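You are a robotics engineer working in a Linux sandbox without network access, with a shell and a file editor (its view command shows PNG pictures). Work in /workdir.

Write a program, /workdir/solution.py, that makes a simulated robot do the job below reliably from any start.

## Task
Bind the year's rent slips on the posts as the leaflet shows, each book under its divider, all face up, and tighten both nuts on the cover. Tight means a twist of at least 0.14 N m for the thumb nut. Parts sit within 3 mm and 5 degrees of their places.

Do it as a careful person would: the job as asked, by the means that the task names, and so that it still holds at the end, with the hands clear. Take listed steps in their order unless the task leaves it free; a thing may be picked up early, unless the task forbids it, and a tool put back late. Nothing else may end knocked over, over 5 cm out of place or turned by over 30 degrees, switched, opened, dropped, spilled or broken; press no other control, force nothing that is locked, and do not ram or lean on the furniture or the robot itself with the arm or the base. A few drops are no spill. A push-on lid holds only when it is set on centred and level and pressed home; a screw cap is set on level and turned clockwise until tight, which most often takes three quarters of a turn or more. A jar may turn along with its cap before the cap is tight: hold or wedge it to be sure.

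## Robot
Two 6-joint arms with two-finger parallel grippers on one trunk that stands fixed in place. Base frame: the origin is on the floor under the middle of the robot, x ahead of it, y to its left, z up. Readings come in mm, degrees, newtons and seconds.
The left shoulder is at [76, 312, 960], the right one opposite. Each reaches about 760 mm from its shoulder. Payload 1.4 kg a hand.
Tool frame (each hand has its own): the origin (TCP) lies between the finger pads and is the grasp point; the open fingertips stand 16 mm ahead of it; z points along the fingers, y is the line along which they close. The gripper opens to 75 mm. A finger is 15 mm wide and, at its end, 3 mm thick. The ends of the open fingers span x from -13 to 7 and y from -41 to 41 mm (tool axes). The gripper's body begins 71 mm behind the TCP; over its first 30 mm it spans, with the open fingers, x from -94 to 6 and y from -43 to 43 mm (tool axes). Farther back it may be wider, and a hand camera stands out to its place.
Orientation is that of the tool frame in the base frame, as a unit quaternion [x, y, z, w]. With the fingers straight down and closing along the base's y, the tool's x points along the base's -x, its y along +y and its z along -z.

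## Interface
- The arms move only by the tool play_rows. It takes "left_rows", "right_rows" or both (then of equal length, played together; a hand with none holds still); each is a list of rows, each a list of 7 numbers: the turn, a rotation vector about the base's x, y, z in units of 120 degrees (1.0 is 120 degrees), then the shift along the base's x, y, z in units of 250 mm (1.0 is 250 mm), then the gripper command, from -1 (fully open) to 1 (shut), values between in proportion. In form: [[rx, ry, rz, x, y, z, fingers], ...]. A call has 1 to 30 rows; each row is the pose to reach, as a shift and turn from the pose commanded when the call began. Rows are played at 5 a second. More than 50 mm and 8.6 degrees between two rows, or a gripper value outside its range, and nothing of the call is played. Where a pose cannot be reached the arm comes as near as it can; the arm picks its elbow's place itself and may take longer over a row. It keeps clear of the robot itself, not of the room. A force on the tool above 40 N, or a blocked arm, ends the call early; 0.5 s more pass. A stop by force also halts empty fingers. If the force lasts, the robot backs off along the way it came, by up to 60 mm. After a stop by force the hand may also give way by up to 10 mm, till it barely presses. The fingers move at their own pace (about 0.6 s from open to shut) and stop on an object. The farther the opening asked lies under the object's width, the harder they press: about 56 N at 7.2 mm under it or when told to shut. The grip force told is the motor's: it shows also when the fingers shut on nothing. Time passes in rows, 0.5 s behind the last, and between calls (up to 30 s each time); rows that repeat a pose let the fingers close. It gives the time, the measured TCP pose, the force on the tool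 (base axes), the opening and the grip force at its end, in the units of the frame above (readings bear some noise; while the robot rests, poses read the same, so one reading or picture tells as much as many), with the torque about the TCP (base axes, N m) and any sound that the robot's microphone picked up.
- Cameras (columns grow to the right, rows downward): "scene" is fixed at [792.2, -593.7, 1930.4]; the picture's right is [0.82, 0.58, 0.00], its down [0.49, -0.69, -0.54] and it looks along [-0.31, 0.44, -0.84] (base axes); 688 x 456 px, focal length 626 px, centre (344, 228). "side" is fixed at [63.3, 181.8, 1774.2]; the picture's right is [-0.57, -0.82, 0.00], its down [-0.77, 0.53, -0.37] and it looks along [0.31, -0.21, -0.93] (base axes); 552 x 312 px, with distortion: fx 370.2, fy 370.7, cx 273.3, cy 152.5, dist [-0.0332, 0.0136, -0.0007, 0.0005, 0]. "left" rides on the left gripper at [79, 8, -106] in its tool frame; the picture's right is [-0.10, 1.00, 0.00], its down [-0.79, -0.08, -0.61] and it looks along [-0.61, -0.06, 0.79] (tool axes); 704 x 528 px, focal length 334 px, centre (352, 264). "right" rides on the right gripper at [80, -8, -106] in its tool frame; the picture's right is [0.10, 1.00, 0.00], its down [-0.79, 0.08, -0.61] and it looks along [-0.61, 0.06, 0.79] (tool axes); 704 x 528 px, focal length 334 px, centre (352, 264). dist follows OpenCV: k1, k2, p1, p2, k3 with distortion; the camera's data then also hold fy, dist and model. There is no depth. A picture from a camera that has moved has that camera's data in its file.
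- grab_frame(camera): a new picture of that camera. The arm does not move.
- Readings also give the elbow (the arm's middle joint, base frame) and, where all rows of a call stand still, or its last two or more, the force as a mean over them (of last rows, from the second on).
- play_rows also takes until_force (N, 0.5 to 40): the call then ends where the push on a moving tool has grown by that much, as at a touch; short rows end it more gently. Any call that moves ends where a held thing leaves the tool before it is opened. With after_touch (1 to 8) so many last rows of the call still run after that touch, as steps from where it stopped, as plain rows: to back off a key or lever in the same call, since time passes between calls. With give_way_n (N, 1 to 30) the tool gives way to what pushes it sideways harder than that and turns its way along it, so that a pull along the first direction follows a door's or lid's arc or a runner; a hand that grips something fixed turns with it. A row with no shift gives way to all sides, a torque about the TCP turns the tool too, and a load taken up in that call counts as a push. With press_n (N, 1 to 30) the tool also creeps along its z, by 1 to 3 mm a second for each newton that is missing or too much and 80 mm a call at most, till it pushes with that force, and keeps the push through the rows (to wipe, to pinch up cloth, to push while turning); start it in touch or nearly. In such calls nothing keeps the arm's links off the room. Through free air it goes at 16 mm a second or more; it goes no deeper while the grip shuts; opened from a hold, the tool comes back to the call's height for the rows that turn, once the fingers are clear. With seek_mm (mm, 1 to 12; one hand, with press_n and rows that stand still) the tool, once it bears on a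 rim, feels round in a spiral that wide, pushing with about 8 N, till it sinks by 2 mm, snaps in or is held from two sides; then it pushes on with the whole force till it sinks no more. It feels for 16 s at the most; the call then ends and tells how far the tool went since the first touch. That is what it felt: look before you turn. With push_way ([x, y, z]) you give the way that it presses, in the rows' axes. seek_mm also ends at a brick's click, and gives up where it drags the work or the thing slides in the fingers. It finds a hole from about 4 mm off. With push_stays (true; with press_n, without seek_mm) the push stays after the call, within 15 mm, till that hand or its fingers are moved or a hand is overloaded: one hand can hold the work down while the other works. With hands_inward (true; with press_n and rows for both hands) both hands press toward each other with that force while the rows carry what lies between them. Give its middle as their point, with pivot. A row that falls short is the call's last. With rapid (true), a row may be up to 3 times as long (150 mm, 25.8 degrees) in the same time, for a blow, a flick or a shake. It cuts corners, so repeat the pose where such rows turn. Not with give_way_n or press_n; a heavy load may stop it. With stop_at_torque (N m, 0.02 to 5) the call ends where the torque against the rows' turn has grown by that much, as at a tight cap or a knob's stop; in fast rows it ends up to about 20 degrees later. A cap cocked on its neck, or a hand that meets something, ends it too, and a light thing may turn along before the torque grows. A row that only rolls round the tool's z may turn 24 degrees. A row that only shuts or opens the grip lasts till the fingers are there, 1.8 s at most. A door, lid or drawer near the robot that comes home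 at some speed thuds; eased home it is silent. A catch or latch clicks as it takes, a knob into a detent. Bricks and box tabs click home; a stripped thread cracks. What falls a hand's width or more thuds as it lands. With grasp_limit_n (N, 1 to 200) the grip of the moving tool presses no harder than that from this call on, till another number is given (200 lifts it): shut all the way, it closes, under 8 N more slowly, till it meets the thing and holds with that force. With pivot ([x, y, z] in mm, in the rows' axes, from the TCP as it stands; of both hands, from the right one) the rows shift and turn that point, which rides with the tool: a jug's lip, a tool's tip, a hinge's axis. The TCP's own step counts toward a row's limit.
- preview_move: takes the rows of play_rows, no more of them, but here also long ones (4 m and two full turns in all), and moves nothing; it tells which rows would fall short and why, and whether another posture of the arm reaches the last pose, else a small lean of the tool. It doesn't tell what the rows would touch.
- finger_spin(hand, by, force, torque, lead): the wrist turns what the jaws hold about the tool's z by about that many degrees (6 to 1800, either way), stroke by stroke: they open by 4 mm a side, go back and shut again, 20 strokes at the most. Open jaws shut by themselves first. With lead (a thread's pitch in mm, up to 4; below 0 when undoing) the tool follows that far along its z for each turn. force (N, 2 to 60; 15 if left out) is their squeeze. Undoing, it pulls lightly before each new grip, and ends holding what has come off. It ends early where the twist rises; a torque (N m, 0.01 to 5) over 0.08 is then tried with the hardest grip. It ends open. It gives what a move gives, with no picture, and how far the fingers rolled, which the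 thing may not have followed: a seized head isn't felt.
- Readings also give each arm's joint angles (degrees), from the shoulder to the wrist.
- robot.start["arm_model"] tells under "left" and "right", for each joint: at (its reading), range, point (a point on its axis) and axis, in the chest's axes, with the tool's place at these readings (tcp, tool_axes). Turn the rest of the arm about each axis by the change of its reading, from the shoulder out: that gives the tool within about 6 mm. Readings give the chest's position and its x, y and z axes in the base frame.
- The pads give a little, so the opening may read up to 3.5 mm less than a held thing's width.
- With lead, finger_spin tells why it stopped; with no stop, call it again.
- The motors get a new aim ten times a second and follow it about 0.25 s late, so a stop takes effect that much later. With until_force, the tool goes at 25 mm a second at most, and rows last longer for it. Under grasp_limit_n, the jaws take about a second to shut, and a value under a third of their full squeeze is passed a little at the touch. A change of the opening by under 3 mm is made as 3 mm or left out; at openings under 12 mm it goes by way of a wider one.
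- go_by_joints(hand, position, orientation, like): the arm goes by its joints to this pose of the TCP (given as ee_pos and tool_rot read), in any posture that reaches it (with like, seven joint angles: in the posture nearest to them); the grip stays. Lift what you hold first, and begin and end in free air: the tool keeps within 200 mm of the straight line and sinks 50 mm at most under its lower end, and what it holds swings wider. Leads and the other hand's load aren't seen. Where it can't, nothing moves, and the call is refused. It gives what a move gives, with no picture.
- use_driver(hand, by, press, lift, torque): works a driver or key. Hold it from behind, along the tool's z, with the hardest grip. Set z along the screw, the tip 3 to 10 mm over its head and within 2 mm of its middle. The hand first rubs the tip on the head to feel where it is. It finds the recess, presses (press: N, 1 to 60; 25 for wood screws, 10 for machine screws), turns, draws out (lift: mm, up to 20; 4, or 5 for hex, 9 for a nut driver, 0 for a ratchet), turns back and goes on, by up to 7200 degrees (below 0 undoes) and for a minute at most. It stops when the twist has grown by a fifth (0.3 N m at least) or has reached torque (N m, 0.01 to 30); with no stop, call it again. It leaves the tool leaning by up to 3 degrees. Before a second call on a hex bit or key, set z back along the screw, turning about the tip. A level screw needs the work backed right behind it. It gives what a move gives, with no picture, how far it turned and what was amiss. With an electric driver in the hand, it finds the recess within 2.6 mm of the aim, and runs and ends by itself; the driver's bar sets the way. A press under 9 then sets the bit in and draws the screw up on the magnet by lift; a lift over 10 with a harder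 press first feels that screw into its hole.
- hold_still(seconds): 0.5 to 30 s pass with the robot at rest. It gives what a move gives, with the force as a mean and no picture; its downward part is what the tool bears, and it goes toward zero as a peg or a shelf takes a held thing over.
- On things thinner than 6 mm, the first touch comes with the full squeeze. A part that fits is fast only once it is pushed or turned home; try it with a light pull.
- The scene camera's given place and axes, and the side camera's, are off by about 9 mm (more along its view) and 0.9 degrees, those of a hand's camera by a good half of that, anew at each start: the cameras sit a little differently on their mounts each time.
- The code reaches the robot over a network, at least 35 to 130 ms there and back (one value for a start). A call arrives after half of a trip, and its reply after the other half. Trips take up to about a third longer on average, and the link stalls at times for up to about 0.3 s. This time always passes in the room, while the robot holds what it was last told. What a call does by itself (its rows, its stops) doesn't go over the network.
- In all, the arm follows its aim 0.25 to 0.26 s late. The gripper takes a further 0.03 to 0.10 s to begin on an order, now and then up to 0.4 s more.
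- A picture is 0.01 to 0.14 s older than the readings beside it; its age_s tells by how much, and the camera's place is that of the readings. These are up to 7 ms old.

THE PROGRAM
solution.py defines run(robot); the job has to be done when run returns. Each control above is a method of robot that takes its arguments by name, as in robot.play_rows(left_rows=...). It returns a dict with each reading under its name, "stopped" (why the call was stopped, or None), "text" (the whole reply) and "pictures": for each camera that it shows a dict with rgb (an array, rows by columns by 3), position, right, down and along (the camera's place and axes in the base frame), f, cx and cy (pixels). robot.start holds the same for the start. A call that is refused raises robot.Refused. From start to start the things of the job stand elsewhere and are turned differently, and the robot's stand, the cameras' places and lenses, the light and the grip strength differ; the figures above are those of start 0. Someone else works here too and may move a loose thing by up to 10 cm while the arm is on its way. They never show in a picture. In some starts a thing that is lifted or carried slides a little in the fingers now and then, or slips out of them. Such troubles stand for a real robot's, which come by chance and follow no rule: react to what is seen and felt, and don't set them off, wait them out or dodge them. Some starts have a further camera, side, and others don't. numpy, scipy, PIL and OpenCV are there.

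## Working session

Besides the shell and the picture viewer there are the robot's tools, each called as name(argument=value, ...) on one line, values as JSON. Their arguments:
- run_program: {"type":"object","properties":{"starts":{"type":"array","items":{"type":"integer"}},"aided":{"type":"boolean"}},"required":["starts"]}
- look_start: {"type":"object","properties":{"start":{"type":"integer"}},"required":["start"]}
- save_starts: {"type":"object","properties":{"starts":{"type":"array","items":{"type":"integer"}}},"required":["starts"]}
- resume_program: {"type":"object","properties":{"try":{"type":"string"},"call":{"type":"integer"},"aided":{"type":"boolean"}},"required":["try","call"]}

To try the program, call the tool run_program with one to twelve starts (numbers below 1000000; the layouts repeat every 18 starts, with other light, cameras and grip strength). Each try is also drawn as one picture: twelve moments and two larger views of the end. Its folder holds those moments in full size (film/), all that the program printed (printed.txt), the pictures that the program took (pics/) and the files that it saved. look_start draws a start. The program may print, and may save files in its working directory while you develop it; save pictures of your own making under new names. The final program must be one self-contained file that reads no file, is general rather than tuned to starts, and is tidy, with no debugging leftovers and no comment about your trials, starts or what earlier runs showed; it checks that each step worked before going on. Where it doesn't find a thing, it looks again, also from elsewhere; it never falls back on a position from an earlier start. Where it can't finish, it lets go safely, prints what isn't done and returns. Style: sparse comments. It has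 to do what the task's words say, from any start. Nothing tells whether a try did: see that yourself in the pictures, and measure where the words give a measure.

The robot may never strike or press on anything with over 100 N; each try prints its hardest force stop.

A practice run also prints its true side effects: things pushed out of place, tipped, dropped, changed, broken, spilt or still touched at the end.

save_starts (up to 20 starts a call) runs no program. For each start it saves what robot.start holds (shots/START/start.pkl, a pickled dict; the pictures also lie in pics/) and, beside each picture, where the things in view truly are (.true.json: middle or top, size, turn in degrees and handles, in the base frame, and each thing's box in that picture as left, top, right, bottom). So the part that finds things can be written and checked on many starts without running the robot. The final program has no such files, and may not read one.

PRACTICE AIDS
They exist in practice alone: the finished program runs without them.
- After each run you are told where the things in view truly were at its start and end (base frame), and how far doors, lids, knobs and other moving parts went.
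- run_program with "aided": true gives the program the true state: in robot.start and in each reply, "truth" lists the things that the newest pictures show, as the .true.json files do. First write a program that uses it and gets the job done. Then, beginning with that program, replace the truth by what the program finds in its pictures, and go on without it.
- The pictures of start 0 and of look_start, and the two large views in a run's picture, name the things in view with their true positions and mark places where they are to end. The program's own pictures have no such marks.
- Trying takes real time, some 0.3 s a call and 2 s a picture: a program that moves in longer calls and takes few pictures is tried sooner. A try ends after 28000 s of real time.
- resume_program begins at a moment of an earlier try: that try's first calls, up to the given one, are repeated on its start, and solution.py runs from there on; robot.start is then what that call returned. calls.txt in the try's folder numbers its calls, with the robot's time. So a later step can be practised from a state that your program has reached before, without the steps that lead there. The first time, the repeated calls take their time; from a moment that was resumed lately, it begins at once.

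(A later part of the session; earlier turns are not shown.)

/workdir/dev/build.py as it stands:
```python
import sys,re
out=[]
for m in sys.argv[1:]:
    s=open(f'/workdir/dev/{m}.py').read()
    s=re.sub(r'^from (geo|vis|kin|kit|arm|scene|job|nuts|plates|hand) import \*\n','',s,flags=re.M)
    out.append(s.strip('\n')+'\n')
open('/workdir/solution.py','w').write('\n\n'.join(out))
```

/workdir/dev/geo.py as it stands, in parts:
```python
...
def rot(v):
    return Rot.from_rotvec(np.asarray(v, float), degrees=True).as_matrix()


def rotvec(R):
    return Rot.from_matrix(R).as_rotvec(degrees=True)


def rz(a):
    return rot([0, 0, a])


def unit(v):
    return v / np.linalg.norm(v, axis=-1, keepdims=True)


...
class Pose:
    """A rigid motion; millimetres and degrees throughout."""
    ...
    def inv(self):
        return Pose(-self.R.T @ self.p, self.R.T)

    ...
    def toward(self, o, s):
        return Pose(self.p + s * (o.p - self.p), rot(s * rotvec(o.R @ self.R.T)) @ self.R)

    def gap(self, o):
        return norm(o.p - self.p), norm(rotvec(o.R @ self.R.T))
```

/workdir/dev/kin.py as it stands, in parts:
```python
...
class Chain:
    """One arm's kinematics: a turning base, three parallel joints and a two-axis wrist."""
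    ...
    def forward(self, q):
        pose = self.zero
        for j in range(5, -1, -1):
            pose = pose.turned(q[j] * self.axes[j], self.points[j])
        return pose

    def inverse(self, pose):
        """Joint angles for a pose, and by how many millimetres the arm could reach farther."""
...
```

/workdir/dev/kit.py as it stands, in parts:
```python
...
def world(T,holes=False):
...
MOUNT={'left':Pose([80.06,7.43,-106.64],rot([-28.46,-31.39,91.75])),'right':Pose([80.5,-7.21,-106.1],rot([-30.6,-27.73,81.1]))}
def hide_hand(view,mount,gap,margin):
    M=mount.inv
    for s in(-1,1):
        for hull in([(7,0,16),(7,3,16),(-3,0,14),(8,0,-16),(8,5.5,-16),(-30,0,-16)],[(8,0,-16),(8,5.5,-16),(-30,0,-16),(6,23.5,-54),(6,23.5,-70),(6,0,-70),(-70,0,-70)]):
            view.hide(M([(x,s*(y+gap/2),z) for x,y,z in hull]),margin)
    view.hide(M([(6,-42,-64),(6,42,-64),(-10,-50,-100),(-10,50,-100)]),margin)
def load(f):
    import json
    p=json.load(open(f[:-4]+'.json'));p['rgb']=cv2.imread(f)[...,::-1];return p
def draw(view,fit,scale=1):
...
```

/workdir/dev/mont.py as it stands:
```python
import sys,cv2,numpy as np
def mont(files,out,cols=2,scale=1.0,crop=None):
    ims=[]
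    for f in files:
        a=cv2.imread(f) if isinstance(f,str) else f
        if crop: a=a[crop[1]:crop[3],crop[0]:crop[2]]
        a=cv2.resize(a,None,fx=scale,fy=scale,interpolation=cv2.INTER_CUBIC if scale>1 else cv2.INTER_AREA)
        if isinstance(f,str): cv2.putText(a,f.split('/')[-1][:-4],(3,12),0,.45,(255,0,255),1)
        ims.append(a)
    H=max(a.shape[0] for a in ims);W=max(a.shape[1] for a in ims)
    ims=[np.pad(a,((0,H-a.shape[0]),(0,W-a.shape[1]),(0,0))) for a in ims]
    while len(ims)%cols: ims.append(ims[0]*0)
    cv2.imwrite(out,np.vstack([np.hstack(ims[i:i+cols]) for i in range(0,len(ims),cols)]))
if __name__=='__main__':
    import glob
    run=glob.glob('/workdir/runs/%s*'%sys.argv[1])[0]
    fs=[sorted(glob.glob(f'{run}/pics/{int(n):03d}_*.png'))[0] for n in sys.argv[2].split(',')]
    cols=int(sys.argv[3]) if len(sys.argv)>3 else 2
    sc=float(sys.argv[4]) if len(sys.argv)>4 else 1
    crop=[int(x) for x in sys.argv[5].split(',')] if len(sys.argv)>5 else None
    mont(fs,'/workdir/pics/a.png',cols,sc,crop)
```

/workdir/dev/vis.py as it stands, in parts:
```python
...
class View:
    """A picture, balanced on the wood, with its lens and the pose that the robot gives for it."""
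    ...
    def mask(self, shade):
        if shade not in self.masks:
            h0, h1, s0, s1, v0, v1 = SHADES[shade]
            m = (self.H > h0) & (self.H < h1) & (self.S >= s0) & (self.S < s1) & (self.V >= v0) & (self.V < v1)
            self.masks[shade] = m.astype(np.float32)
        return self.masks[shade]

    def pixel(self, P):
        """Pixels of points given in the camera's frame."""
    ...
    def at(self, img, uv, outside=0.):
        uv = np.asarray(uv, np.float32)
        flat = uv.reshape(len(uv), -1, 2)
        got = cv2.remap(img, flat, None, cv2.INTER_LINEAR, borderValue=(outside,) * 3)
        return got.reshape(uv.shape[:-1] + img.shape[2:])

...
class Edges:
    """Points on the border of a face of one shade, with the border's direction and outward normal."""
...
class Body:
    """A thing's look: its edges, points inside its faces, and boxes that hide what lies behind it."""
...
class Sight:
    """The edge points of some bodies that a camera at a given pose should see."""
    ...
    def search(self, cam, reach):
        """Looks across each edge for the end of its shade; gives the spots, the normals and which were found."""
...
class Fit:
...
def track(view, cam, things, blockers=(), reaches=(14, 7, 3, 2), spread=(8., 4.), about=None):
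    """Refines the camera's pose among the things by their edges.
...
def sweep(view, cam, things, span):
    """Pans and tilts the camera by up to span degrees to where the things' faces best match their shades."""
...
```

run_program(starts=[6,7], aided=true)

```text
start 6: the program ran to its end; ended at 77 s after 108 calls; force stops 0; side effects: none; picture: runs/004_start6/film.png
truly, at the start (base frame, mm): yellow slip book middle [537.0, 175.0, 757.0], turned -88.0 degrees; yellow divider middle [321.0, -300.0, 754.0], turned -91.0 degrees; green slip book middle [321.0, 19.0, 757.0], turned -92.0 degrees; green divider middle [537.0, -300.0, 754.0], turned -88.0 degrees; blue slip book middle [321.0, -139.0, 757.0], turned -89.0 degrees; blue divider middle [429.0, 170.0, 754.0], turned -92.0 degrees; red slip book middle [429.0, -295.0, 757.0], turned -91.0 degrees; red divider middle [321.0, 170.0, 754.0], turned -89.0 degrees; binder cover middle [541.0, 10.0, 755.0], turned -90.0 degrees; thumb nut middle [377.0, -112.0, 751.0], turned -21.0 degrees; thumb nut middle [560.0, -121.0, 751.0], turned -173.0 degrees; post binder middle [437.0, -60.0, 777.0], turned -90.0 degrees; binder work board middle [429.0, -60.0, 741.0], turned -90.0 degrees
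truly, at the end (base frame, mm): yellow slip book middle [537.0, 175.0, 757.0], turned -88.0 degrees; yellow divider middle [321.0, -300.0, 754.0], turned -91.0 degrees; green slip book middle [321.0, 19.0, 757.0], turned -92.0 degrees; green divider middle [537.0, -300.0, 754.0], turned -88.0 degrees; blue slip book middle [321.0, -139.0, 757.0], turned -89.0 degrees; blue divider middle [429.0, 170.0, 754.0], turned -92.0 degrees; red slip book middle [429.0, -295.0, 757.0], turned -91.0 degrees; red divider middle [321.0, 170.0, 754.0], turned -89.0 degrees; binder cover middle [541.0, 10.0, 755.0], turned -90.0 degrees; thumb nut middle [377.0, -112.0, 751.0], turned -21.0 degrees; thumb nut middle [560.0, -121.0, 751.0], turned -173.0 degrees; post binder middle [437.0, -60.0, 777.0], turned -90.0 degrees; binder work board middle [429.0, -60.0, 741.0], turned -90.0 degrees; rent binder leaflet middle [741.0, 21.0, 863.0], turned -99.0 degrees
[ 44.80838351  74.95701295  13.75256523  84.20691162  82.92330939
 -44.75305526] -3.59819765625582
time: 7.1
left_ee_pos: [420.1, -47.5, 907.6]
left_tool_rot: [0.639, 0.764, -0.055, 0.073]
left_wrist_force: [-2.3, 2.5, 0.9]
left_torque: [-0.05, -0.03, 0.09]
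left_finger_gap: 75.0
left_gripper_force: 0.1
left_joint angles: [45.0, 66.7, 0.0, 16.6, 87.8, 84.4, -34.4]
left_elbow: [246.3, 113.9, 1063.9]
left hand out of reach, approached as far as the arm can: row 12 (row 12: joint 4 at its end (1 is at the shoulder); short by 8.0 mm and 3.0 degrees)
right_ee_pos: [246.7, -478.4, 949.6]
right_tool_rot: [0.001, 1.0, -0.002, -0.006]
right_wrist_force: [-1.1, 1.2, -0.8]
right_torque: [0.01, 0.04, -0.01]
right_finger_gap: 75.0
right_gripper_force: 0.2
right_joint angles: [-37.4, 5.1, 0.0, 106.3, 69.0, 90.6, -37.3]
right_elbow: [94.8, -326.2, 1223.1]
left joints allow a turn about the tool's z of: [80.0, 0.0]
chest position: [0.2, -0.1, 959.9]
chest axes: [[1.0, 0.0, 0.0], [0.0, 1.0, 0.0], [0.0, 0.0, 1.0]]
[ 30.79181581  38.32575572  82.26548181  48.85422898  72.91401034
 -57.61830394] 89.47980110481205

start 7: the program ran to its end; ended at 77 s after 108 calls; force stops 0; side effects: none; picture: runs/004_start7/film.png
truly, at the start (base frame, mm): yellow slip book middle [537.0, 125.0, 757.0], turned -88.0 degrees; yellow divider middle [321.0, -350.0, 754.0], turned -91.0 degrees; green slip book middle [321.0, -31.0, 757.0], turned -92.0 degrees; green divider middle [537.0, -350.0, 754.0], turned -88.0 degrees; blue slip book middle [321.0, -189.0, 757.0], turned -89.0 degrees; blue divider middle [429.0, 120.0, 754.0], turned -92.0 degrees; red slip book middle [429.0, -345.0, 757.0], turned -91.0 degrees; red divider middle [321.0, 120.0, 754.0], turned -89.0 degrees; binder cover middle [541.0, -40.0, 755.0], turned -90.0 degrees; thumb nut middle [382.0, -225.0, 751.0], turned -38.0 degrees; thumb nut middle [444.0, -223.0, 751.0], turned 17.0 degrees; post binder middle [437.0, -110.0, 777.0], turned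 -90.0 degrees; binder work board middle [429.0, -110.0, 741.0], turned -90.0 degrees
truly, at the end (base frame, mm): yellow slip book middle [537.0, 125.0, 757.0], turned -88.0 degrees; yellow divider middle [321.0, -350.0, 754.0], turned -91.0 degrees; green slip book middle [321.0, -31.0, 757.0], turned -92.0 degrees; green divider middle [537.0, -350.0, 754.0], turned -88.0 degrees; blue slip book middle [321.0, -189.0, 757.0], turned -89.0 degrees; blue divider middle [429.0, 120.0, 754.0], turned -92.0 degrees; red slip book middle [429.0, -345.0, 757.0], turned -91.0 degrees; red divider middle [321.0, 120.0, 754.0], turned -89.0 degrees; binder cover middle [541.0, -40.0, 755.0], turned -90.0 degrees; thumb nut middle [382.0, -225.0, 751.0], turned -38.0 degrees; thumb nut middle [444.0, -223.0, 751.0], turned 17.0 degrees; post binder middle [437.0, -110.0, 777.0], turned -90.0 degrees; binder work board middle [429.0, -110.0, 741.0], turned -90.0 degrees; rent binder leaflet middle [752.0, -55.0, 863.0], turned -92.0 degrees
[ 48.39873366  75.95951998  13.76059203  82.76851767  83.37950678
 -41.16619445] -38.53934620936411
time: 7.7
left_ee_pos: [429.0, -48.9, 900.9]
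left_tool_rot: [0.627, 0.773, -0.053, 0.084]
left_wrist_force: [-3.9, 3.2, -0.7]
left_torque: [-0.23, -0.27, 0.06]
left_finger_gap: 75.0
left_gripper_force: 0.1
left_joint angles: [44.4, 66.4, 0.0, 18.9, 84.5, 84.9, -33.1]
left_elbow: [247.2, 116.9, 1066.1]
left hand out of reach, approached as far as the arm can: row 16 (row 16: joint 4 at its end (1 is at the shoulder); short by 10.0 mm and 1.0 degrees)
right_ee_pos: [246.0, -477.7, 950.6]
right_tool_rot: [0.003, 1.0, 0.001, -0.005]
right_wrist_force: [-1.0, 1.7, -1.4]
right_torque: [-0.03, 0.07, -0.04]
right_finger_gap: 75.0
right_gripper_force: 0.0
right_joint angles: [-37.6, 4.9, 0.0, 106.3, 69.3, 90.3, -37.2]
right_elbow: [94.0, -326.0, 1222.8]
left joints allow a turn about the tool's z of: [80.0, 0.0]
chest position: [-0.1, 0.2, 960.1]
chest axes: [[1.0, 0.0, 0.0], [0.0, 1.0, 0.0], [0.0, 0.0, 1.0]]
[ 24.79502278  33.80132281  89.68636823  47.83370383  71.91119852
 -63.82094623] 109.1814269429201
```

```bash
cd /workdir; cat > dev/t6.py <<'EOF'
import sys,json,glob,pickle; sys.path.insert(0,'/workdir/dev')
from kit import *
from kin import *
np.set_printoptions(precision=2,suppress=True,linewidth=200,sign=' ')
for st in (6,7):
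    s=pickle.load(open(f'shots/{st}/start.pkl','rb'))
    _,log=pickle.load(open(f'runs/004_start{st}/log.pkl','rb'))
    things=list(world(json.load(open(f'shots/{st}/pics/000_scene.true.json'))['things']).values())
    h='right';ch=Chain(s,h);q0=None
    for e in log:
        if e['h']!=h or e['tag']!='step': continue
        r=e['r'];P=Pose(r[h+'_ee_pos'],Rot.from_quat(r[h+'_tool_rot']).as_matrix())
        q=ch.inverse(P)[0];qc=ch.inverse(Pose(*e['cmd']))[0]
        if q0 is None: q0=qc;e0=None
        x=''
        if 'pic' in e:
            v=View(e['pic']);hide_hand(v,MOUNT[h],75,20)
            fit=track(v,sweep(v,v.given,things,8),things,reaches=(24,14,7,3,2),spread=(15,6))
            T=fit.cam@MOUNT[h].inv; G=v.given@MOUNT[h].inv
            d=np.r_[T.p-G.p,rotvec(T.R@G.R.T)]; dq=ch.inverse(T)[0]-ch.inverse(G)[0]
            if e0 is None: e0=d,dq;print(d,dq)
            x=f'{d-e0[0]} {dq-e0[1]}'
        if st==6 or x: print('%.1f'%(qc-q0)[0],qc-q,x)
EOF
python3 dev/t6.py
```

```text
0.0 [ 0.3   0.78  0.08 -0.01 -0.08 -0.24] 
[ 5.25 -3.93 -3.5  -1.3   0.6   0.58] [-0.49  2.02 -2.72  2.24  0.6  -1.24]
0.3 [ 0.21  1.01 -0.22  0.28  0.15  0.1 ] [ 0.  0.  0.  0.  0.  0.] [ 0.  0.  0.  0.  0.  0.]
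0.6 [ 0.16  0.83 -0.36  0.19  0.22  0.26] 
0.9 [ 0.32  0.81 -0.47  0.2   0.38  0.41] [-0.06  0.09 -0.02  0.01 -0.05  0.02] [ 0.02 -0.03  0.07 -0.08  0.03  0.01]
1.2 [ 0.22  0.78 -0.54  0.34  0.16  0.14] 
1.5 [ 0.4   0.86 -0.6   0.36  0.63  0.51] [-0.17 -0.01 -0.13 -0.   -0.03  0.06] [ 0.01 -0.04  0.1  -0.08  0.03 -0.02]
1.8 [ 0.31  0.72 -0.43  0.14  0.37  0.29] 
2.1 [ 0.18  0.97 -0.76  0.46  0.23  0.29] [-0.01  0.15  0.12 -0.02 -0.03  0.08] [ 0.02  0.   -0.02 -0.    0.03 -0.02]
1.8 [-0.04  0.66 -0.46  0.14 -0.06  0.07] 
1.5 [-0.17  0.36 -0.11 -0.23 -0.35 -0.22] [-0.73  1.23 -0.42 -0.1  -0.02  0.17] [ 0.21  0.08 -0.03 -0.04  0.11  0.07]
1.2 [-0.31  0.1   0.16 -0.39 -0.36 -0.41] 
0.9 [-0.38 -0.24  0.48 -0.74 -0.62 -0.47] [-1.49  2.07 -0.4  -0.12 -0.01  0.31] [ 0.37  0.06 -0.01 -0.03  0.13  0.08]
0.6 [-0.25 -0.56  0.8  -0.76 -0.5  -0.08] 
0.3 [-0.26 -0.83  0.69 -0.57 -0.38 -0.39] [-1.72  2.16 -0.72 -0.13  0.03  0.31] [ 0.39  0.08  0.01 -0.03  0.13  0.09]
0.0 [-0.31 -1.14  0.92 -0.75 -0.64 -0.54] 
-0.3 [-0.3  -1.25  0.79 -0.52 -0.52 -0.27] [-2.    2.45 -0.82 -0.12  0.04  0.31] [ 0.44  0.07  0.05 -0.06  0.13  0.14]
-0.6 [-0.52 -0.99  0.36 -0.16 -0.83 -0.73] 
-0.9 [-0.25 -1.3   0.69 -0.49 -0.36 -0.11] [-1.94  2.34 -0.83 -0.07  0.09  0.29] [ 0.4   0.08  0.03 -0.02  0.07  0.12]
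-1.2 [-0.45 -1.18  0.52 -0.38 -0.67 -0.45] 
-1.5 [-0.36 -1.14  0.56 -0.36 -0.53 -0.38] [-2.11  2.41 -1.13 -0.13  0.09  0.28] [ 0.45  0.08  0.09 -0.06  0.13  0.15]
-1.2 [-0.16 -0.82 -0.01 -0.04 -0.19 -0.15] 
-0.9 [ 0.06 -0.57 -0.17  0.06  0.06  0.18] [-0.89  1.1  -0.46 -0.02  0.07  0.13] [ 0.19  0.06 -0.01  0.02  0.02  0.05]
-0.6 [ 0.16 -0.32 -0.45  0.11  0.14  0.43] 
-0.3 [ 0.22 -0.01 -0.68  0.37  0.34  0.07] [-0.33  0.21 -0.51  0.01  0.05  0.06] [ 0.04  0.05  0.03 -0.02 -0.01 -0.01]
0.0 [ 0.27  0.32 -1.03  0.74  0.5   0.38] 
0.3 [ 0.3   0.6  -0.78  0.38  0.5   0.62] [-0.62  0.51 -0.25  0.01  0.04  0.05] [ 0.09 -0.02  0.09 -0.05 -0.    0.05]
0.6 [ 0.23  0.67 -0.52  0.12  0.25  0.3 ] 
0.9 [ 0.36  0.53 -0.29  0.06  0.44  0.32] [-0.27  0.24 -0.2   0.02 -0.    0.04] [ 0.04 -0.01  0.06 -0.07  0.01  0.02]
[ 0.74 -3.04 -0.53 -0.71 -0.48 -1.11] [-0.06 -0.34  0.66 -0.73  1.    0.96]
0.3 [ 0.25  0.64  0.01 -0.04  0.17  0.28] [ 0.  0.  0.  0.  0.  0.] [ 0.  0.  0.  0.  0.  0.]
0.9 [ 0.23  0.59 -0.4   0.12  0.47  0.67] [ 0.2  -0.02  0.02  0.02 -0.01  0.05] [-0.02  0.03 -0.05  0.03 -0.03 -0.06]
1.5 [ 0.4   0.7  -0.58  0.39  0.81  0.68] [-0.13  0.16 -0.    0.05 -0.02  0.04] [ 0.   -0.03  0.06 -0.04 -0.06 -0.01]
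2.1 [ 0.34  0.82 -0.61  0.43  0.74  0.56] [ 0.14  0.23 -0.14  0.02 -0.06  0.08] [ 0.01  0.03  0.   -0.04 -0.02 -0.04]
1.5 [-0.04  0.08  0.24 -0.48  0.23  0.04] [-0.71  1.49 -0.17 -0.05 -0.04  0.24] [ 0.24  0.03 -0.   -0.01  0.03  0.02]
0.9 [-0.26 -0.46  0.61 -0.66 -0.22 -0.3 ] [-0.91  2.14 -0.18 -0.07 -0.01  0.3 ] [ 0.33  0.09 -0.1   0.05  0.04  0.05]
0.3 [-0.29 -1.08  0.7  -0.68 -0.68 -0.36] [-1.07  2.14 -0.31 -0.1   0.01  0.28] [ 0.35  0.08 -0.05  0.02  0.07  0.09]
-0.3 [-0.27 -1.15  0.63 -0.57 -0.46 -0.48] [-1.13  2.12 -0.57 -0.11  0.07  0.29] [ 0.35  0.13 -0.07  0.04  0.06  0.07]
-0.9 [-0.12 -1.06  0.43 -0.43 -0.26 -0.24] [-1.28  2.33 -0.3  -0.08  0.06  0.31] [ 0.38  0.06 -0.03  0.02  0.05  0.07]
-1.5 [-0.31 -1.22  0.65 -0.71 -0.48 -0.43] [-1.04  1.89 -0.44 -0.08  0.15  0.27] [ 0.3   0.14 -0.13  0.12  0.02  0.03]
-0.9 [ 0.09 -0.66  0.15 -0.08 -0.03  0.04] [-0.61  0.76 -0.43 -0.06  0.08  0.17] [ 0.14  0.06 -0.01  0.02  0.02 -0.03]
-0.3 [ 0.25  0.06 -0.49  0.38  0.34  0.4 ] [ 0.17 -0.23 -0.28 -0.02  0.09  0.03] [-0.05  0.11 -0.13  0.11 -0.03 -0.07]
0.3 [ 0.1   0.51 -0.43  0.17  0.25  0.18] [ 0.21  0.07  0.07  0.01 -0.03 -0.01] [-0.    0.02 -0.04 -0.   -0.    0.01]
0.9 [ 0.21  0.7  -0.43  0.22  0.49  0.21] [ 0.15 -0.03 -0.21  0.03  0.02  0.06] [-0.03  0.06 -0.04  0.02 -0.05 -0.08]
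```

```bash
cd /workdir; cat > dev/t6.py <<'EOF'
import sys,json,glob,pickle; sys.path.insert(0,'/workdir/dev')
from kit import *
from kin import *
np.set_printoptions(precision=2,suppress=True,linewidth=200,sign=' ')
for st in (6,):
    s=pickle.load(open(f'shots/{st}/start.pkl','rb'))
    _,log=pickle.load(open(f'runs/004_start{st}/log.pkl','rb'))
    h='right';ch=Chain(s,h);q0=None
    for e in log:
        if e['h']!=h or e['tag']!='step': continue
        r=e['r'];P=Pose(r[h+'_ee_pos'],Rot.from_quat(r[h+'_tool_rot']).as_matrix())
        q=ch.inverse(P)[0];qc=ch.inverse(Pose(*e['cmd']))[0]
        if q0 is None: q0=qc
        x=''
        if 'pic' in e: x=ch.inverse(View(e['pic']).given@MOUNT[h].inv)[0]-q0
        print('%4.1f'%(qc-q0)[0],np.delete(r[h+'_joint angles'],2)-q0,q-q0,x)
EOF
python3 dev/t6.py
```

```text
 0.0 [-0.29 -0.73 -0.17  0.05  0.09  0.22] [-0.3  -0.78 -0.08  0.01  0.08  0.24] 
 0.3 [ 0.11 -0.73 -0.17  0.05  0.19  0.22] [ 0.09 -0.71 -0.08  0.02  0.15  0.2 ] [ 0.17 -0.67 -0.13  0.04  0.3   0.32]
 0.6 [ 0.41 -0.23 -0.17  0.25  0.49  0.42] [ 0.44 -0.23 -0.24  0.41  0.38  0.34] 
 0.9 [ 0.51  0.07 -0.37  0.65  0.49  0.42] [ 0.58  0.09 -0.43  0.7   0.52  0.49] [ 0.58  0.18 -0.45  0.74  0.53  0.49]
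 1.2 [ 0.91  0.47 -0.67  0.95  0.99  0.92] [ 0.98  0.42 -0.66  0.86  1.04  1.06] 
 1.5 [ 1.11  0.67 -0.97  1.15  0.89  1.02] [ 1.1   0.64 -0.9   1.14  0.87  0.99] [ 1.12  0.7  -1.02  1.22  0.99  1.11]
 1.8 [ 1.41  1.07 -1.47  1.75  1.39  1.52] [ 1.49  1.08 -1.37  1.66  1.43  1.51] 
 2.1 [ 1.91  1.17 -1.47  1.75  1.89  1.82] [ 1.92  1.13 -1.34  1.64  1.87  1.81] [ 1.92  1.2  -1.39  1.7   1.97  1.89]
 1.8 [ 1.81  1.17 -1.47  1.75  1.89  1.72] [ 1.84  1.14 -1.34  1.66  1.86  1.73] 
 1.5 [ 1.71  1.17 -1.47  1.75  1.79  1.72] [ 1.67  1.14 -1.39  1.73  1.85  1.72] [ 1.73  1.12 -1.38  1.75  1.9   1.81]
 1.2 [ 1.51  1.17 -1.47  1.65  1.49  1.62] [ 1.51  1.1  -1.36  1.59  1.56  1.61] 
 0.9 [ 1.21  1.17 -1.47  1.65  1.49  1.42] [ 1.28  1.14 -1.38  1.64  1.52  1.37] [ 1.28  1.15 -1.42  1.67  1.58  1.5 ]
 0.6 [ 0.81  1.17 -1.27  1.25  1.09  0.72] [ 0.85  1.16 -1.4   1.36  1.1   0.68] 
 0.3 [ 0.51  1.07 -0.97  0.75  0.69  0.72] [ 0.56  1.13 -0.99  0.87  0.68  0.69] [ 0.58  1.12 -0.93  0.79  0.75  0.81]
 0.0 [ 0.31  1.17 -0.97  0.85  0.69  0.42] [ 0.31  1.14 -0.92  0.75  0.64  0.54] 
-0.3 [ 0.01  0.87 -0.37  0.15  0.19  0.02] [-0.    0.95 -0.49  0.22  0.22 -0.03] [-0.04  0.89 -0.38  0.13  0.25  0.04]
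-0.6 [-0.09  0.37  0.13 -0.35  0.19  0.02] [-0.08  0.39  0.24 -0.44  0.23  0.13] 
-0.9 [-0.69  0.37  0.13 -0.35 -0.51 -0.78] [-0.65  0.4   0.21 -0.41 -0.54 -0.79] [-0.62  0.47  0.16 -0.39 -0.36 -0.69]
-1.2 [-0.79 -0.03  0.63 -0.75 -0.51 -0.78] [-0.75 -0.02  0.68 -0.82 -0.53 -0.75] 
-1.5 [-1.19 -0.33  0.83 -1.05 -1.01 -1.18] [-1.14 -0.36  0.94 -1.14 -0.97 -1.12] [-1.19 -0.26  0.75 -0.95 -1.04 -1.14]
-1.2 [-1.09 -0.23  1.03 -0.95 -1.01 -1.18] [-1.04 -0.38  1.21 -1.16 -1.01 -1.05] 
-0.9 [-0.99 -0.33  1.03 -0.95 -0.91 -1.18] [-0.96 -0.33  1.07 -0.96 -0.96 -1.08] [-0.93 -0.29  1.1  -1.   -0.86 -1.03]
-0.6 [-0.79 -0.23  1.03 -0.65 -0.71 -1.08] [-0.76 -0.28  1.05 -0.71 -0.74 -1.03] 
-0.3 [-0.49 -0.23  0.93 -0.65 -0.51 -0.48] [-0.52 -0.29  0.98 -0.67 -0.64 -0.37] [-0.46 -0.24  0.93 -0.66 -0.48 -0.33]
 0.0 [-0.29 -0.23  0.93 -0.65 -0.41 -0.38] [-0.27 -0.32  1.03 -0.74 -0.5  -0.38] 
 0.3 [ 0.01 -0.23  0.43 -0.05 -0.21 -0.28] [-0.   -0.3   0.48 -0.08 -0.2  -0.32] [-0.01 -0.21  0.36 -0.03 -0.09 -0.24]
 0.6 [ 0.31 -0.13  0.03  0.35  0.39  0.32] [ 0.37 -0.07 -0.08  0.48  0.35  0.3 ] 
 0.9 [ 0.51  0.37 -0.57  0.85  0.39  0.42] [ 0.54  0.37 -0.61  0.84  0.46  0.58] [ 0.52  0.42 -0.66  0.91  0.47  0.54]
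```

```bash
cd /workdir; cat > dev/e2.py <<'EOF'
import pickle
DOWN=np.diag([-1.,1,-1])
np.set_printoptions(precision=2,suppress=True,linewidth=200,sign=' ')
def ori(yaw,pitch=0,roll=0): return rz(yaw)@DOWN@rot([0,pitch,0])@rot([roll,0,0])
def run(robot):
    s=robot.start; log=[]; rng=np.random.default_rng(0)
    def rd(r,h): return Pose(r[h+'_ee_pos'],Rot.from_quat(r[h+'_tool_rot']).as_matrix())
    cmd={h:rd(s,h) for h in('left','right')}
    def path(h,Ps,g=-1):
        rows=[[*map(float,rotvec(P.R@cmd[h].R.T)/120),*map(float,(P.p-cmd[h].p)/250),g] for P in Ps]
        r=robot.play_rows(**{h+'_rows':rows}); cmd[h]=Ps[-1]
        if r['stopped'] or 'short' in r['text']: print(r['text'])
        return r
    def move(h,T):
        d,a=cmd[h].gap(T); n=int(max(d/30,a/7))+1
        return path(h,[cmd[h].toward(T,i/n) for i in range(1,n+1)])
    cov=[t for t in s['truth'] if 'cover' in t['name']][0]['centre']; b=np.array(cov)-[104,70,10]
    h='right'
    move(h,Pose(cmd[h].p*[1,1,0]+[0,0,950],cmd[h].R)); move('left',Pose([250,480,950],DOWN))
    ch=Chain(s,h); T=Pose(b+[0,0,105],ori(90,-15)); q0,sp=ch.inverse(T); print(q0,sp)
    move(h,T)
    back=np.array([-1.3,-2.8,-1.5,-1.3,1.3,1.3])
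    print(ch.forward(q0+back).p-T.p)
    for name,prof in(('one',[1,1,0]),('two',[1,1,.5,0]),('four',[1,1,.75,.5,.25,0]),('ease',[1,1,.4,.15,.05,0]),('slow',[1,*np.linspace(1,0,11)]),('one+hold',[1,1,0,0,0,0]),('big',[2,2,1,0]),('dither',[1,-.8,.65,-.55,.47,-.4,.34,-.28,.22,-.16,.1,0])):
        E=[];Q=[]
        for k in range(10):
            q=q0+rng.normal(0,.3,6); t0=time.time()
            r=path(h,[ch.forward(q+back*a) for a in prof])
            P=rd(r,h);C=ch.forward(q);E.append(np.r_[P.p-C.p,rotvec(P.R@C.R.T)]);Q.append(np.delete(r[h+'_joint angles'],2)-q)
        print('%8s'%name,np.mean(E,0),np.std(E,0),np.mean(Q,0),np.std(Q,0),round(time.time()-t0,1))
    r=path(h,[ch.forward(q0+back*a) for a in(1,1,.5,0)]); p0=np.array(r[h+'_ee_pos'])
    for k in range(3): print(np.array(robot.hold_still(seconds=1)[h+'_ee_pos'])-p0)
    for k in range(1,20):
        r=path(h,[ch.forward(q0-np.sign(back)*.07*k)]); print('%.2f'%(.07*k),(np.delete(r[h+'_joint angles'],2)-q0)*-np.sign(back),np.array(r[h+'_ee_pos'])-p0)
EOF
python3 dev/build.py geo kin e2
```

```text
(no output)
```

run_program(starts=[6], aided=true)

```text
start 6: the program crashed; ended at 116 s after 64 calls; force stops 0; side effects: none; picture: runs/005_start6/film.png
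truly, at the start (base frame, mm): yellow slip book middle [537.0, 175.0, 757.0], turned -88.0 degrees; yellow divider middle [321.0, -300.0, 754.0], turned -91.0 degrees; green slip book middle [321.0, 19.0, 757.0], turned -92.0 degrees; green divider middle [537.0, -300.0, 754.0], turned -88.0 degrees; blue slip book middle [321.0, -139.0, 757.0], turned -89.0 degrees; blue divider middle [429.0, 170.0, 754.0], turned -92.0 degrees; red slip book middle [429.0, -295.0, 757.0], turned -91.0 degrees; red divider middle [321.0, 170.0, 754.0], turned -89.0 degrees; binder cover middle [541.0, 10.0, 755.0], turned -90.0 degrees; thumb nut middle [377.0, -112.0, 751.0], turned -21.0 degrees; thumb nut middle [560.0, -121.0, 751.0], turned -173.0 degrees; post binder middle [437.0, -60.0, 777.0], turned -90.0 degrees; binder work board middle [429.0, -60.0, 741.0], turned -90.0 degrees
truly, at the end (base frame, mm): yellow slip book middle [537.0, 175.0, 757.0], turned -88.0 degrees; yellow divider middle [321.0, -300.0, 754.0], turned -91.0 degrees; green slip book middle [321.0, 19.0, 757.0], turned -92.0 degrees; green divider middle [537.0, -300.0, 754.0], turned -88.0 degrees; blue slip book middle [321.0, -139.0, 757.0], turned -89.0 degrees; blue divider middle [429.0, 170.0, 754.0], turned -92.0 degrees; red slip book middle [429.0, -295.0, 757.0], turned -91.0 degrees; red divider middle [321.0, 170.0, 754.0], turned -89.0 degrees; binder cover middle [541.0, 10.0, 755.0], turned -90.0 degrees; thumb nut middle [377.0, -112.0, 751.0], turned -21.0 degrees; thumb nut middle [560.0, -121.0, 751.0], turned -173.0 degrees; post binder middle [437.0, -60.0, 777.0], turned -90.0 degrees; binder work board middle [429.0, -60.0, 741.0], turned -90.0 degrees; rent binder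 leaflet middle [741.0, 21.0, 863.0], turned -99.0 degrees
[ 32.44  40.73  77.92  53.18  77.38 -56.65] 78.76631263803864
[21.81 -2.54 28.8 ]
     one [ 5.69 -0.58 10.39  0.65 -1.59 -0.74] [ 0.9   0.67  0.8   0.16  0.2   0.12] [-0.34 -1.27 -0.19 -0.34  0.38  0.35] [ 0.09  0.16  0.23  0.21  0.11  0.06] 0.9
     two [ 5.88 -0.76  8.56  0.63 -1.52 -0.74] [ 0.91  0.72  1.    0.15  0.2   0.06] [-0.37 -1.04 -0.15 -0.47  0.33  0.26] [ 0.08  0.11  0.2   0.15  0.11  0.12] 1.0
    four [ 5.51 -0.65  8.31  0.45 -1.45 -0.67] [ 0.71  0.5   1.11  0.2   0.18  0.14] [-0.33 -0.92 -0.26 -0.34  0.46  0.32] [ 0.07  0.15  0.16  0.14  0.13  0.12] 1.3
    ease [ 4.73 -1.41  7.49  0.33 -1.26 -0.76] [ 0.86  0.59  0.92  0.19  0.24  0.12] [-0.36 -0.89 -0.14 -0.26  0.45  0.33] [ 0.05  0.18  0.18  0.2   0.13  0.07] 1.3
    slow [ 5.07 -0.94  7.55  0.31 -1.29 -0.71] [ 0.62  0.38  0.75  0.11  0.12  0.1 ] [-0.3  -0.81 -0.29 -0.21  0.49  0.34] [ 0.05  0.1   0.18  0.1   0.07  0.09] 2.2
one+hold [ 6.26 -0.57  9.48  0.58 -1.45 -0.72] [ 1.5   0.98  1.79  0.19  0.31  0.1 ] [-0.4  -0.94 -0.54 -0.16  0.33  0.3 ] [ 0.08  0.16  0.29  0.14  0.1   0.09] 1.2
Traceback (most recent call last):
  File "solution.py", line 161, in run
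    r=path(h,[ch.forward(q+back*a) for a in prof])
  File "solution.py", line 144, in path
    r=robot.play_rows(**{h+'_rows':rows}); cmd[h]=Ps[-1]
Refused: row 1 steps farther than a row can; nothing moved
```

```bash
cd /workdir; python3 - <<'EOF'
s=open('dev/e2.py').read()
a=s.index("    for name,prof in(");b=s.index("\n",a)
s=s[:a]+"""    L=lambda a,n:[*np.linspace(a,0,n)]
    alt=lambda a,n:[x*(-1)**i for i,x in enumerate(np.linspace(a,0,n))]
    for name,prof in(('slow',[1,*L(1,11)]),('slower',[1,*L(.7,21)]),('dith12',alt(.55,12)),('dith24',alt(.55,24))):"""+s[b:]
s=s.replace("""    r=path(h,[ch.forward(q0+back*a) for a in(1,1,.5,0)])""","""    for k in range(8):
        r=path(h,[ch.forward(q0+back*a) for a in [1,*L(1,11)]]); print(np.delete(r[h+'_joint angles'],2)-q0,r[h+'_ee_pos']-T.p)
    r=path(h,[ch.forward(q0+back*a) for a in(1,1,.5,0)])""")
open('dev/e2.py','w').write(s)
EOF
python3 dev/build.py geo kin e2
```

```text
(no output)
```

run_program(starts=[6], aided=true)

```text
start 6: the program ran to its end; ended at 215 s after 74 calls; force stops 0; side effects: none; picture: runs/006_start6/film.png
truly, at the start (base frame, mm): yellow slip book middle [537.0, 175.0, 757.0], turned -88.0 degrees; yellow divider middle [321.0, -300.0, 754.0], turned -91.0 degrees; green slip book middle [321.0, 19.0, 757.0], turned -92.0 degrees; green divider middle [537.0, -300.0, 754.0], turned -88.0 degrees; blue slip book middle [321.0, -139.0, 757.0], turned -89.0 degrees; blue divider middle [429.0, 170.0, 754.0], turned -92.0 degrees; red slip book middle [429.0, -295.0, 757.0], turned -91.0 degrees; red divider middle [321.0, 170.0, 754.0], turned -89.0 degrees; binder cover middle [541.0, 10.0, 755.0], turned -90.0 degrees; thumb nut middle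 [377.0, -112.0, 751.0], turned -21.0 degrees; thumb nut middle [560.0, -121.0, 751.0], turned -173.0 degrees; post binder middle [437.0, -60.0, 777.0], turned -90.0 degrees; binder work board middle [429.0, -60.0, 741.0], turned -90.0 degrees
truly, at the end (base frame, mm): yellow slip book middle [537.0, 175.0, 757.0], turned -88.0 degrees; yellow divider middle [321.0, -300.0, 754.0], turned -91.0 degrees; green slip book middle [321.0, 19.0, 757.0], turned -92.0 degrees; green divider middle [537.0, -300.0, 754.0], turned -88.0 degrees; blue slip book middle [321.0, -139.0, 757.0], turned -89.0 degrees; blue divider middle [429.0, 170.0, 754.0], turned -92.0 degrees; red slip book middle [429.0, -295.0, 757.0], turned -91.0 degrees; red divider middle [321.0, 170.0, 754.0], turned -89.0 degrees; binder cover middle [541.0, 10.0, 755.0], turned -90.0 degrees; thumb nut middle [377.0, -112.0, 751.0], turned -21.0 degrees; thumb nut middle [560.0, -121.0, 751.0], turned -173.0 degrees; post binder middle [437.0, -60.0, 777.0], turned -90.0 degrees; binder work board middle [429.0, -60.0, 741.0], turned -90.0 degrees; rent binder leaflet middle [741.0, 21.0, 863.0], turned -99.0 degrees
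[ 32.44  40.73  77.92  53.18  77.38 -56.65] 78.76631263803864
[21.81 -2.54 28.8 ]
    slow [ 4.95 -1.21  7.39  0.36 -1.27 -0.69] [ 0.64  0.35  0.82  0.13  0.19  0.08] [-0.34 -0.82 -0.23 -0.23  0.4   0.3 ] [ 0.06  0.13  0.15  0.12  0.06  0.08] 2.2
  slower [ 3.75 -1.14  6.66  0.26 -1.03 -0.53] [ 0.53  0.28  0.62  0.09  0.13  0.08] [-0.27 -0.81 -0.13 -0.11  0.35  0.22] [ 0.04  0.06  0.06  0.1   0.07  0.08] 3.4
  dith12 [-1.03 -0.96 -0.75 -0.18  0.19 -0.09] [ 0.76  0.5   0.52  0.08  0.15  0.1 ] [-0.05 -0.01  0.17  0.09  0.05  0.06] [ 0.08  0.11  0.15  0.16  0.04  0.07] 2.1
  dith24 [-0.85 -0.67 -0.85 -0.22  0.2  -0.02] [ 0.46  0.38  0.75  0.06  0.09  0.08] [-0.03  0.09  0.02  0.14  0.07 -0.01] [ 0.04  0.06  0.13  0.15  0.06  0.05] 3.7
[-0.34 -0.83 -0.22 -0.28  0.42  0.35] [ 4.7 -1.1  7.5]
[-0.44 -0.83 -0.22 -0.18  0.42  0.05] [ 4.9 -2.1  7. ]
[-0.34 -0.83 -0.52 -0.08  0.42  0.35] [ 5.1 -0.5  8.7]
[-0.24 -0.83 -0.32 -0.18  0.42  0.25] [ 5.2 -0.4  8. ]
[-0.34 -0.93 -0.32 -0.18  0.52  0.35] [ 5.3 -0.7  8.1]
[-0.34 -1.03  0.18 -0.38  0.42  0.35] [ 4.3 -1.8  7.5]
[-0.24 -0.83  0.08 -0.38  0.52  0.35] [ 3.7 -1.5  6.2]
[-0.34 -0.73 -0.62 -0.28  0.52  0.35] [ 6.5 -0.5  8.2]
[-0.3 -0.2 -1.2]
[-0.3 -0.2 -1.2]
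[-0.3 -0.2 -1.2]
0.07 [-0.24 -1.03  0.08 -0.38 -0.22 -0.25] [-1.1  0.3 -1.2]
0.14 [-0.24 -0.53  0.18  0.32 -0.12  0.05] [-4.9 -1.6 -5.6]
0.21 [-0.24 -0.53  0.18  0.32 -0.12  0.05] [-4.9 -1.6 -5.6]
0.28 [-0.14 -0.53  0.28  0.22 -0.12  0.05] [-5.4 -0.9 -5.9]
0.35 [ 0.16 -0.33  0.38  0.52 -0.12  0.15] [-8.  -0.7 -7.7]
0.42 [ 0.16 -0.33  0.38  0.52 -0.12  0.15] [-8.5  0.  -7.6]
0.49 [ 0.16 -0.33  0.38  0.42  0.28  0.15] [-9.2  1.1 -8.1]
0.56 [ 0.26 -0.03  0.38  0.52  0.28  0.15] [-10.    1.2 -10.3]
0.63 [ 0.36 -0.03  0.58  0.52  0.28  0.45] [-10.9   0.9 -11.1]
0.70 [ 0.36 -0.03  0.58  0.62  0.28  0.45] [-11.3   0.7 -10.9]
0.77 [ 0.46  0.17  0.48  1.12  0.58  0.85] [-13.7   1.  -12.2]
0.84 [ 0.46  0.27  0.48  1.12  0.58  0.75] [-13.8   1.1 -12.6]
0.91 [ 0.56  0.27  0.48  1.12  0.58  0.75] [-14.4   1.9 -12.7]
0.98 [ 0.76  0.27  0.48  1.12  0.58  0.75] [-15.5   2.8 -13.1]
1.05 [ 0.76  0.27  0.48  1.12  0.88  0.75] [-15.8   3.6 -13.3]
1.12 [ 0.76  0.27  0.88  1.12  0.88  0.75] [-17.5   2.5 -14.6]
1.19 [ 0.96  0.37  0.98  1.22  0.88  1.05] [-18.8   3.1 -15.9]
1.26 [ 0.96  0.47  0.98  1.22  1.08  1.05] [-19.5   3.5 -15.9]
1.33 [ 1.06  0.47  0.98  1.22  1.08  1.05] [-19.9   4.1 -16.2]
```

```bash
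cd /workdir; cat > dev/t7.py <<'EOF'
import sys,json,glob,pickle; sys.path.insert(0,'/workdir/dev')
from kit import *
from mont import mont
from scipy.optimize import least_squares
np.set_printoptions(precision=2,suppress=True,linewidth=200,sign=' ')
# polyline: inner back ... tip ... outer
V0=np.array([(-45,0,-42),(-13,0,-3),(-2,0,14.5),(6.5,.7,16),(6.5,2.5,16),(7,5.4,-14),(6.5,8,-21),(6,22,-52)],float)
CNT=[10,8,0,2,12,0,10]
def pts(V,gap):
    P=[];T=[];N=[]
    for s in(-1,1):
        W=(V+[0,gap/2,0])*[1,s,1]
        for i,n in enumerate(CNT):
            if n==0: continue
            a=(np.arange(n)+.5)/n
            P.append(W[i]+a[:,None]*(W[i+1]-W[i]));T.append(np.tile(unit(W[i+1]-W[i]),(n,1)))
            N.append(np.tile([0,-s,0] if i<3 else [.7,0,.7] if i==3 else [0,s,0],(n,1)))
    return np.concatenate(P),np.concatenate(T),np.concatenate(N).astype(float)
def body(V,gap):
    P,T,N=pts(V,gap)
    return Body([Edges('finger',P,T,N)],inside=[('finger',P-1.5*N,1),('finger',P+2.5*N,-1)])
data={}
for d in sorted(glob.glob('shots/*')):
    s=pickle.load(open(d+'/start.pkl','rb'))
    for h in('left','right'): data[int(d[6:]),h]=[(s['pictures'][h],75.)]
for st in(6,7):
    for e in pickle.load(open(f'runs/004_start{st}/log.pkl','rb'))[1]:
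        if e['tag'] in('gap','hi'): data[st,e['h']].append((e['pic'],e['r'][e['h']+'_finger_gap']))
for n,g in(('029',75),('036',37.9),('033',0)): data[2,'right'].append((load(f'runs/002_start2/pics/{n}_right.png'),g))
for n in('002','020','025'): data[2,'left'].append((load(f'runs/002_start2/pics/{n}_left.png'),75))
V=V0.copy();cams={}
views={k:[(View(p),g) for p,g in v] for k,v in data.items()}
for k,v in views.items():
    for w,g in v: w.mask('finger'); w.H=w.S=w.V=None
del data
def shift_sweep(view,cam,b):
    g=np.arange(-12,12.1,1.5);D=np.array([(x,y,z) for x in g for y in g for z in g[::2]]);sc=-.02*(D**2).sum(1)
    for sh,P,w in b.inside: sc=sc+w*view.at(view.mask(sh),view.pixel(cam.inv(P)[None]-D[:,None])).sum(1)
    return Pose(cam(D[sc.argmax()]),cam.R)
for k,v in views.items(): cams[k]=shift_sweep(v[-1][0],MOUNT[k[1]],body(V,v[-1][1]))
for it,reach in enumerate((8,6,4,3,2,2)):
    obs={}
    for k,v in views.items():
        obs[k]=[]
        for w,g in v:
            S=Sight(w,cams[k],[(body(V,g),Pose())]); spot,n,found=S.search(cams[k],reach)
            if g<8: found&=np.abs(S.P[:,1])>3.
            if len(found)==2*sum(CNT): obs[k].append((w,g,spot,n,found))
    keys=list(views)
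    def cam_of(k,x): return Pose(MOUNT[k[1]].p+x[:3],rot(x[3:])@MOUNT[k[1]].R)
    def res_k(k,x,V):
        c=cam_of(k,x).inv
        return np.concatenate([((w.pixel(c(pts(V,g)[0]))-spot)*n).sum(1)*found for w,g,spot,n,found in obs[k]])
    X={k:np.r_[cams[k].p-MOUNT[k[1]].p,rotvec(cams[k].R@MOUNT[k[1]].R.T)] for k in keys}
    sig=np.array([3,3,3,.35,.35,.35]);sv=np.tile([3,1,.3],(len(V),1)).astype(float);sv[:3,1]=.05;sv[3:5,2]=.05
    for gn in range(3):
        nV=V.size;H=np.zeros((nV+6*len(keys),)*2);b=np.zeros(len(H));allr=[]
        for i,k in enumerate(keys):
            r=res_k(k,X[k],V);J=np.zeros((len(r),nV+6))
            for j in range(nV): d=np.zeros(nV);d[j]=.01;J[:,j]=(res_k(k,X[k],V+d.reshape(V.shape))-r)/.01
            for j in range(6): d=np.zeros(6);d[j]=.01;J[:,nV+j]=(res_k(k,X[k]+d,V)-r)/.01
            sc=max(reach*.8,1.2);w=np.maximum(1-(r/sc)**2,0)**2/(.5*sc)**2;ix=np.r_[np.arange(nV),nV+6*i+np.arange(6)]
            H[np.ix_(ix,ix)]+=J.T@(J*w[:,None]);b[ix]+=J.T@(w*r);allr.append(r[r!=0])
        pr=np.r_[1/sv.ravel()**2,np.tile(1/sig**2,len(keys))];x=np.r_[(V-V0).ravel(),np.concatenate([X[k] for k in keys])]
        d=-np.linalg.solve(H+np.diag(pr),b+pr*x);V=V+d[:nV].reshape(V.shape)
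        for i,k in enumerate(keys): X[k]=X[k]+d[nV+6*i:nV+6*i+6]
    cams={k:cam_of(k,X[k]) for k in keys}
    r=np.concatenate(allr);print(it,len(r),np.median(np.abs(r)))
print(V)
for h in('left','right'):
    A=np.array([X[k] for k in keys if k[1]==h]);print(h,A.mean(0),A.std(0),np.abs(A).max(0))
for k in keys:
    if k[0] in(2,6,7): print(k,X[k])
pickle.dump({k:(c.p,c.R) for k,c in cams.items()},open('dev/mounts.pkl','wb'))
ims=[]
for k,j in(((6,'right'),1),((6,'right'),2),((7,'left'),3),((0,'left'),0)):
    w,g=views[k][j];w.mask('finger');S=Sight(w,cams[k],[(body(V,g),Pose())]);spot,n,found=S.search(cams[k],2)
    m=((w.pixel(cams[k].inv(S.P))-spot)*n).sum(1)
    ims.append(draw(w,Fit(cams[k],S,found&(abs(m)<.7),m),2)[380:800,300:1100])
mont(ims,'pics/a.png')
EOF
time python3 dev/t7.py
```

```text
0 6701 0.3307028109732626
1 6847 0.23381859732118432
2 6787 0.19029321752575556
3 6736 0.16477348753457036
4 6633 0.13248445198570175
5 6597 0.13551945753654782
[[-46.29   0.33 -41.92]
 [-19.52   0.1   -2.3 ]
 [ -4.92  -0.06  14.51]
 [  5.47   0.75  16.  ]
 [  6.34   2.71  15.96]
 [  7.29   7.37 -13.97]
 [  7.33  10.5  -20.91]
 [  8.38  22.27 -51.99]]
left [ 0.2   0.83  0.71 -0.05 -0.01  0.15] [ 3.52  2.86  4.21  0.29  0.32  0.2 ] [ 8.68  9.02  9.92  0.61  0.72  0.55]
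right [ 0.03 -1.55  0.85  0.05  0.03 -0.11] [ 3.96  3.51  5.32  0.31  0.25  0.19] [  8.62   9.72  13.     0.69   0.71   0.52]
(2, 'left') [-2.77 -1.36  4.88  0.18 -0.63  0.51]
(2, 'right') [ 6.86 -5.72  0.01  0.23 -0.08 -0.34]
(6, 'left') [-0.79 -2.07 -1.47 -0.44  0.34  0.12]
(6, 'right') [ 5.43 -2.44 11.04  0.64  0.71 -0.42]
(7, 'left') [ 0.58 -3.16 -0.42 -0.55 -0.    0.27]
(7, 'right') [ 1.48 -1.64  0.79  0.16 -0.05 -0.49]
real	0m16.898s
user	0m15.437s
sys	0m1.447s
```

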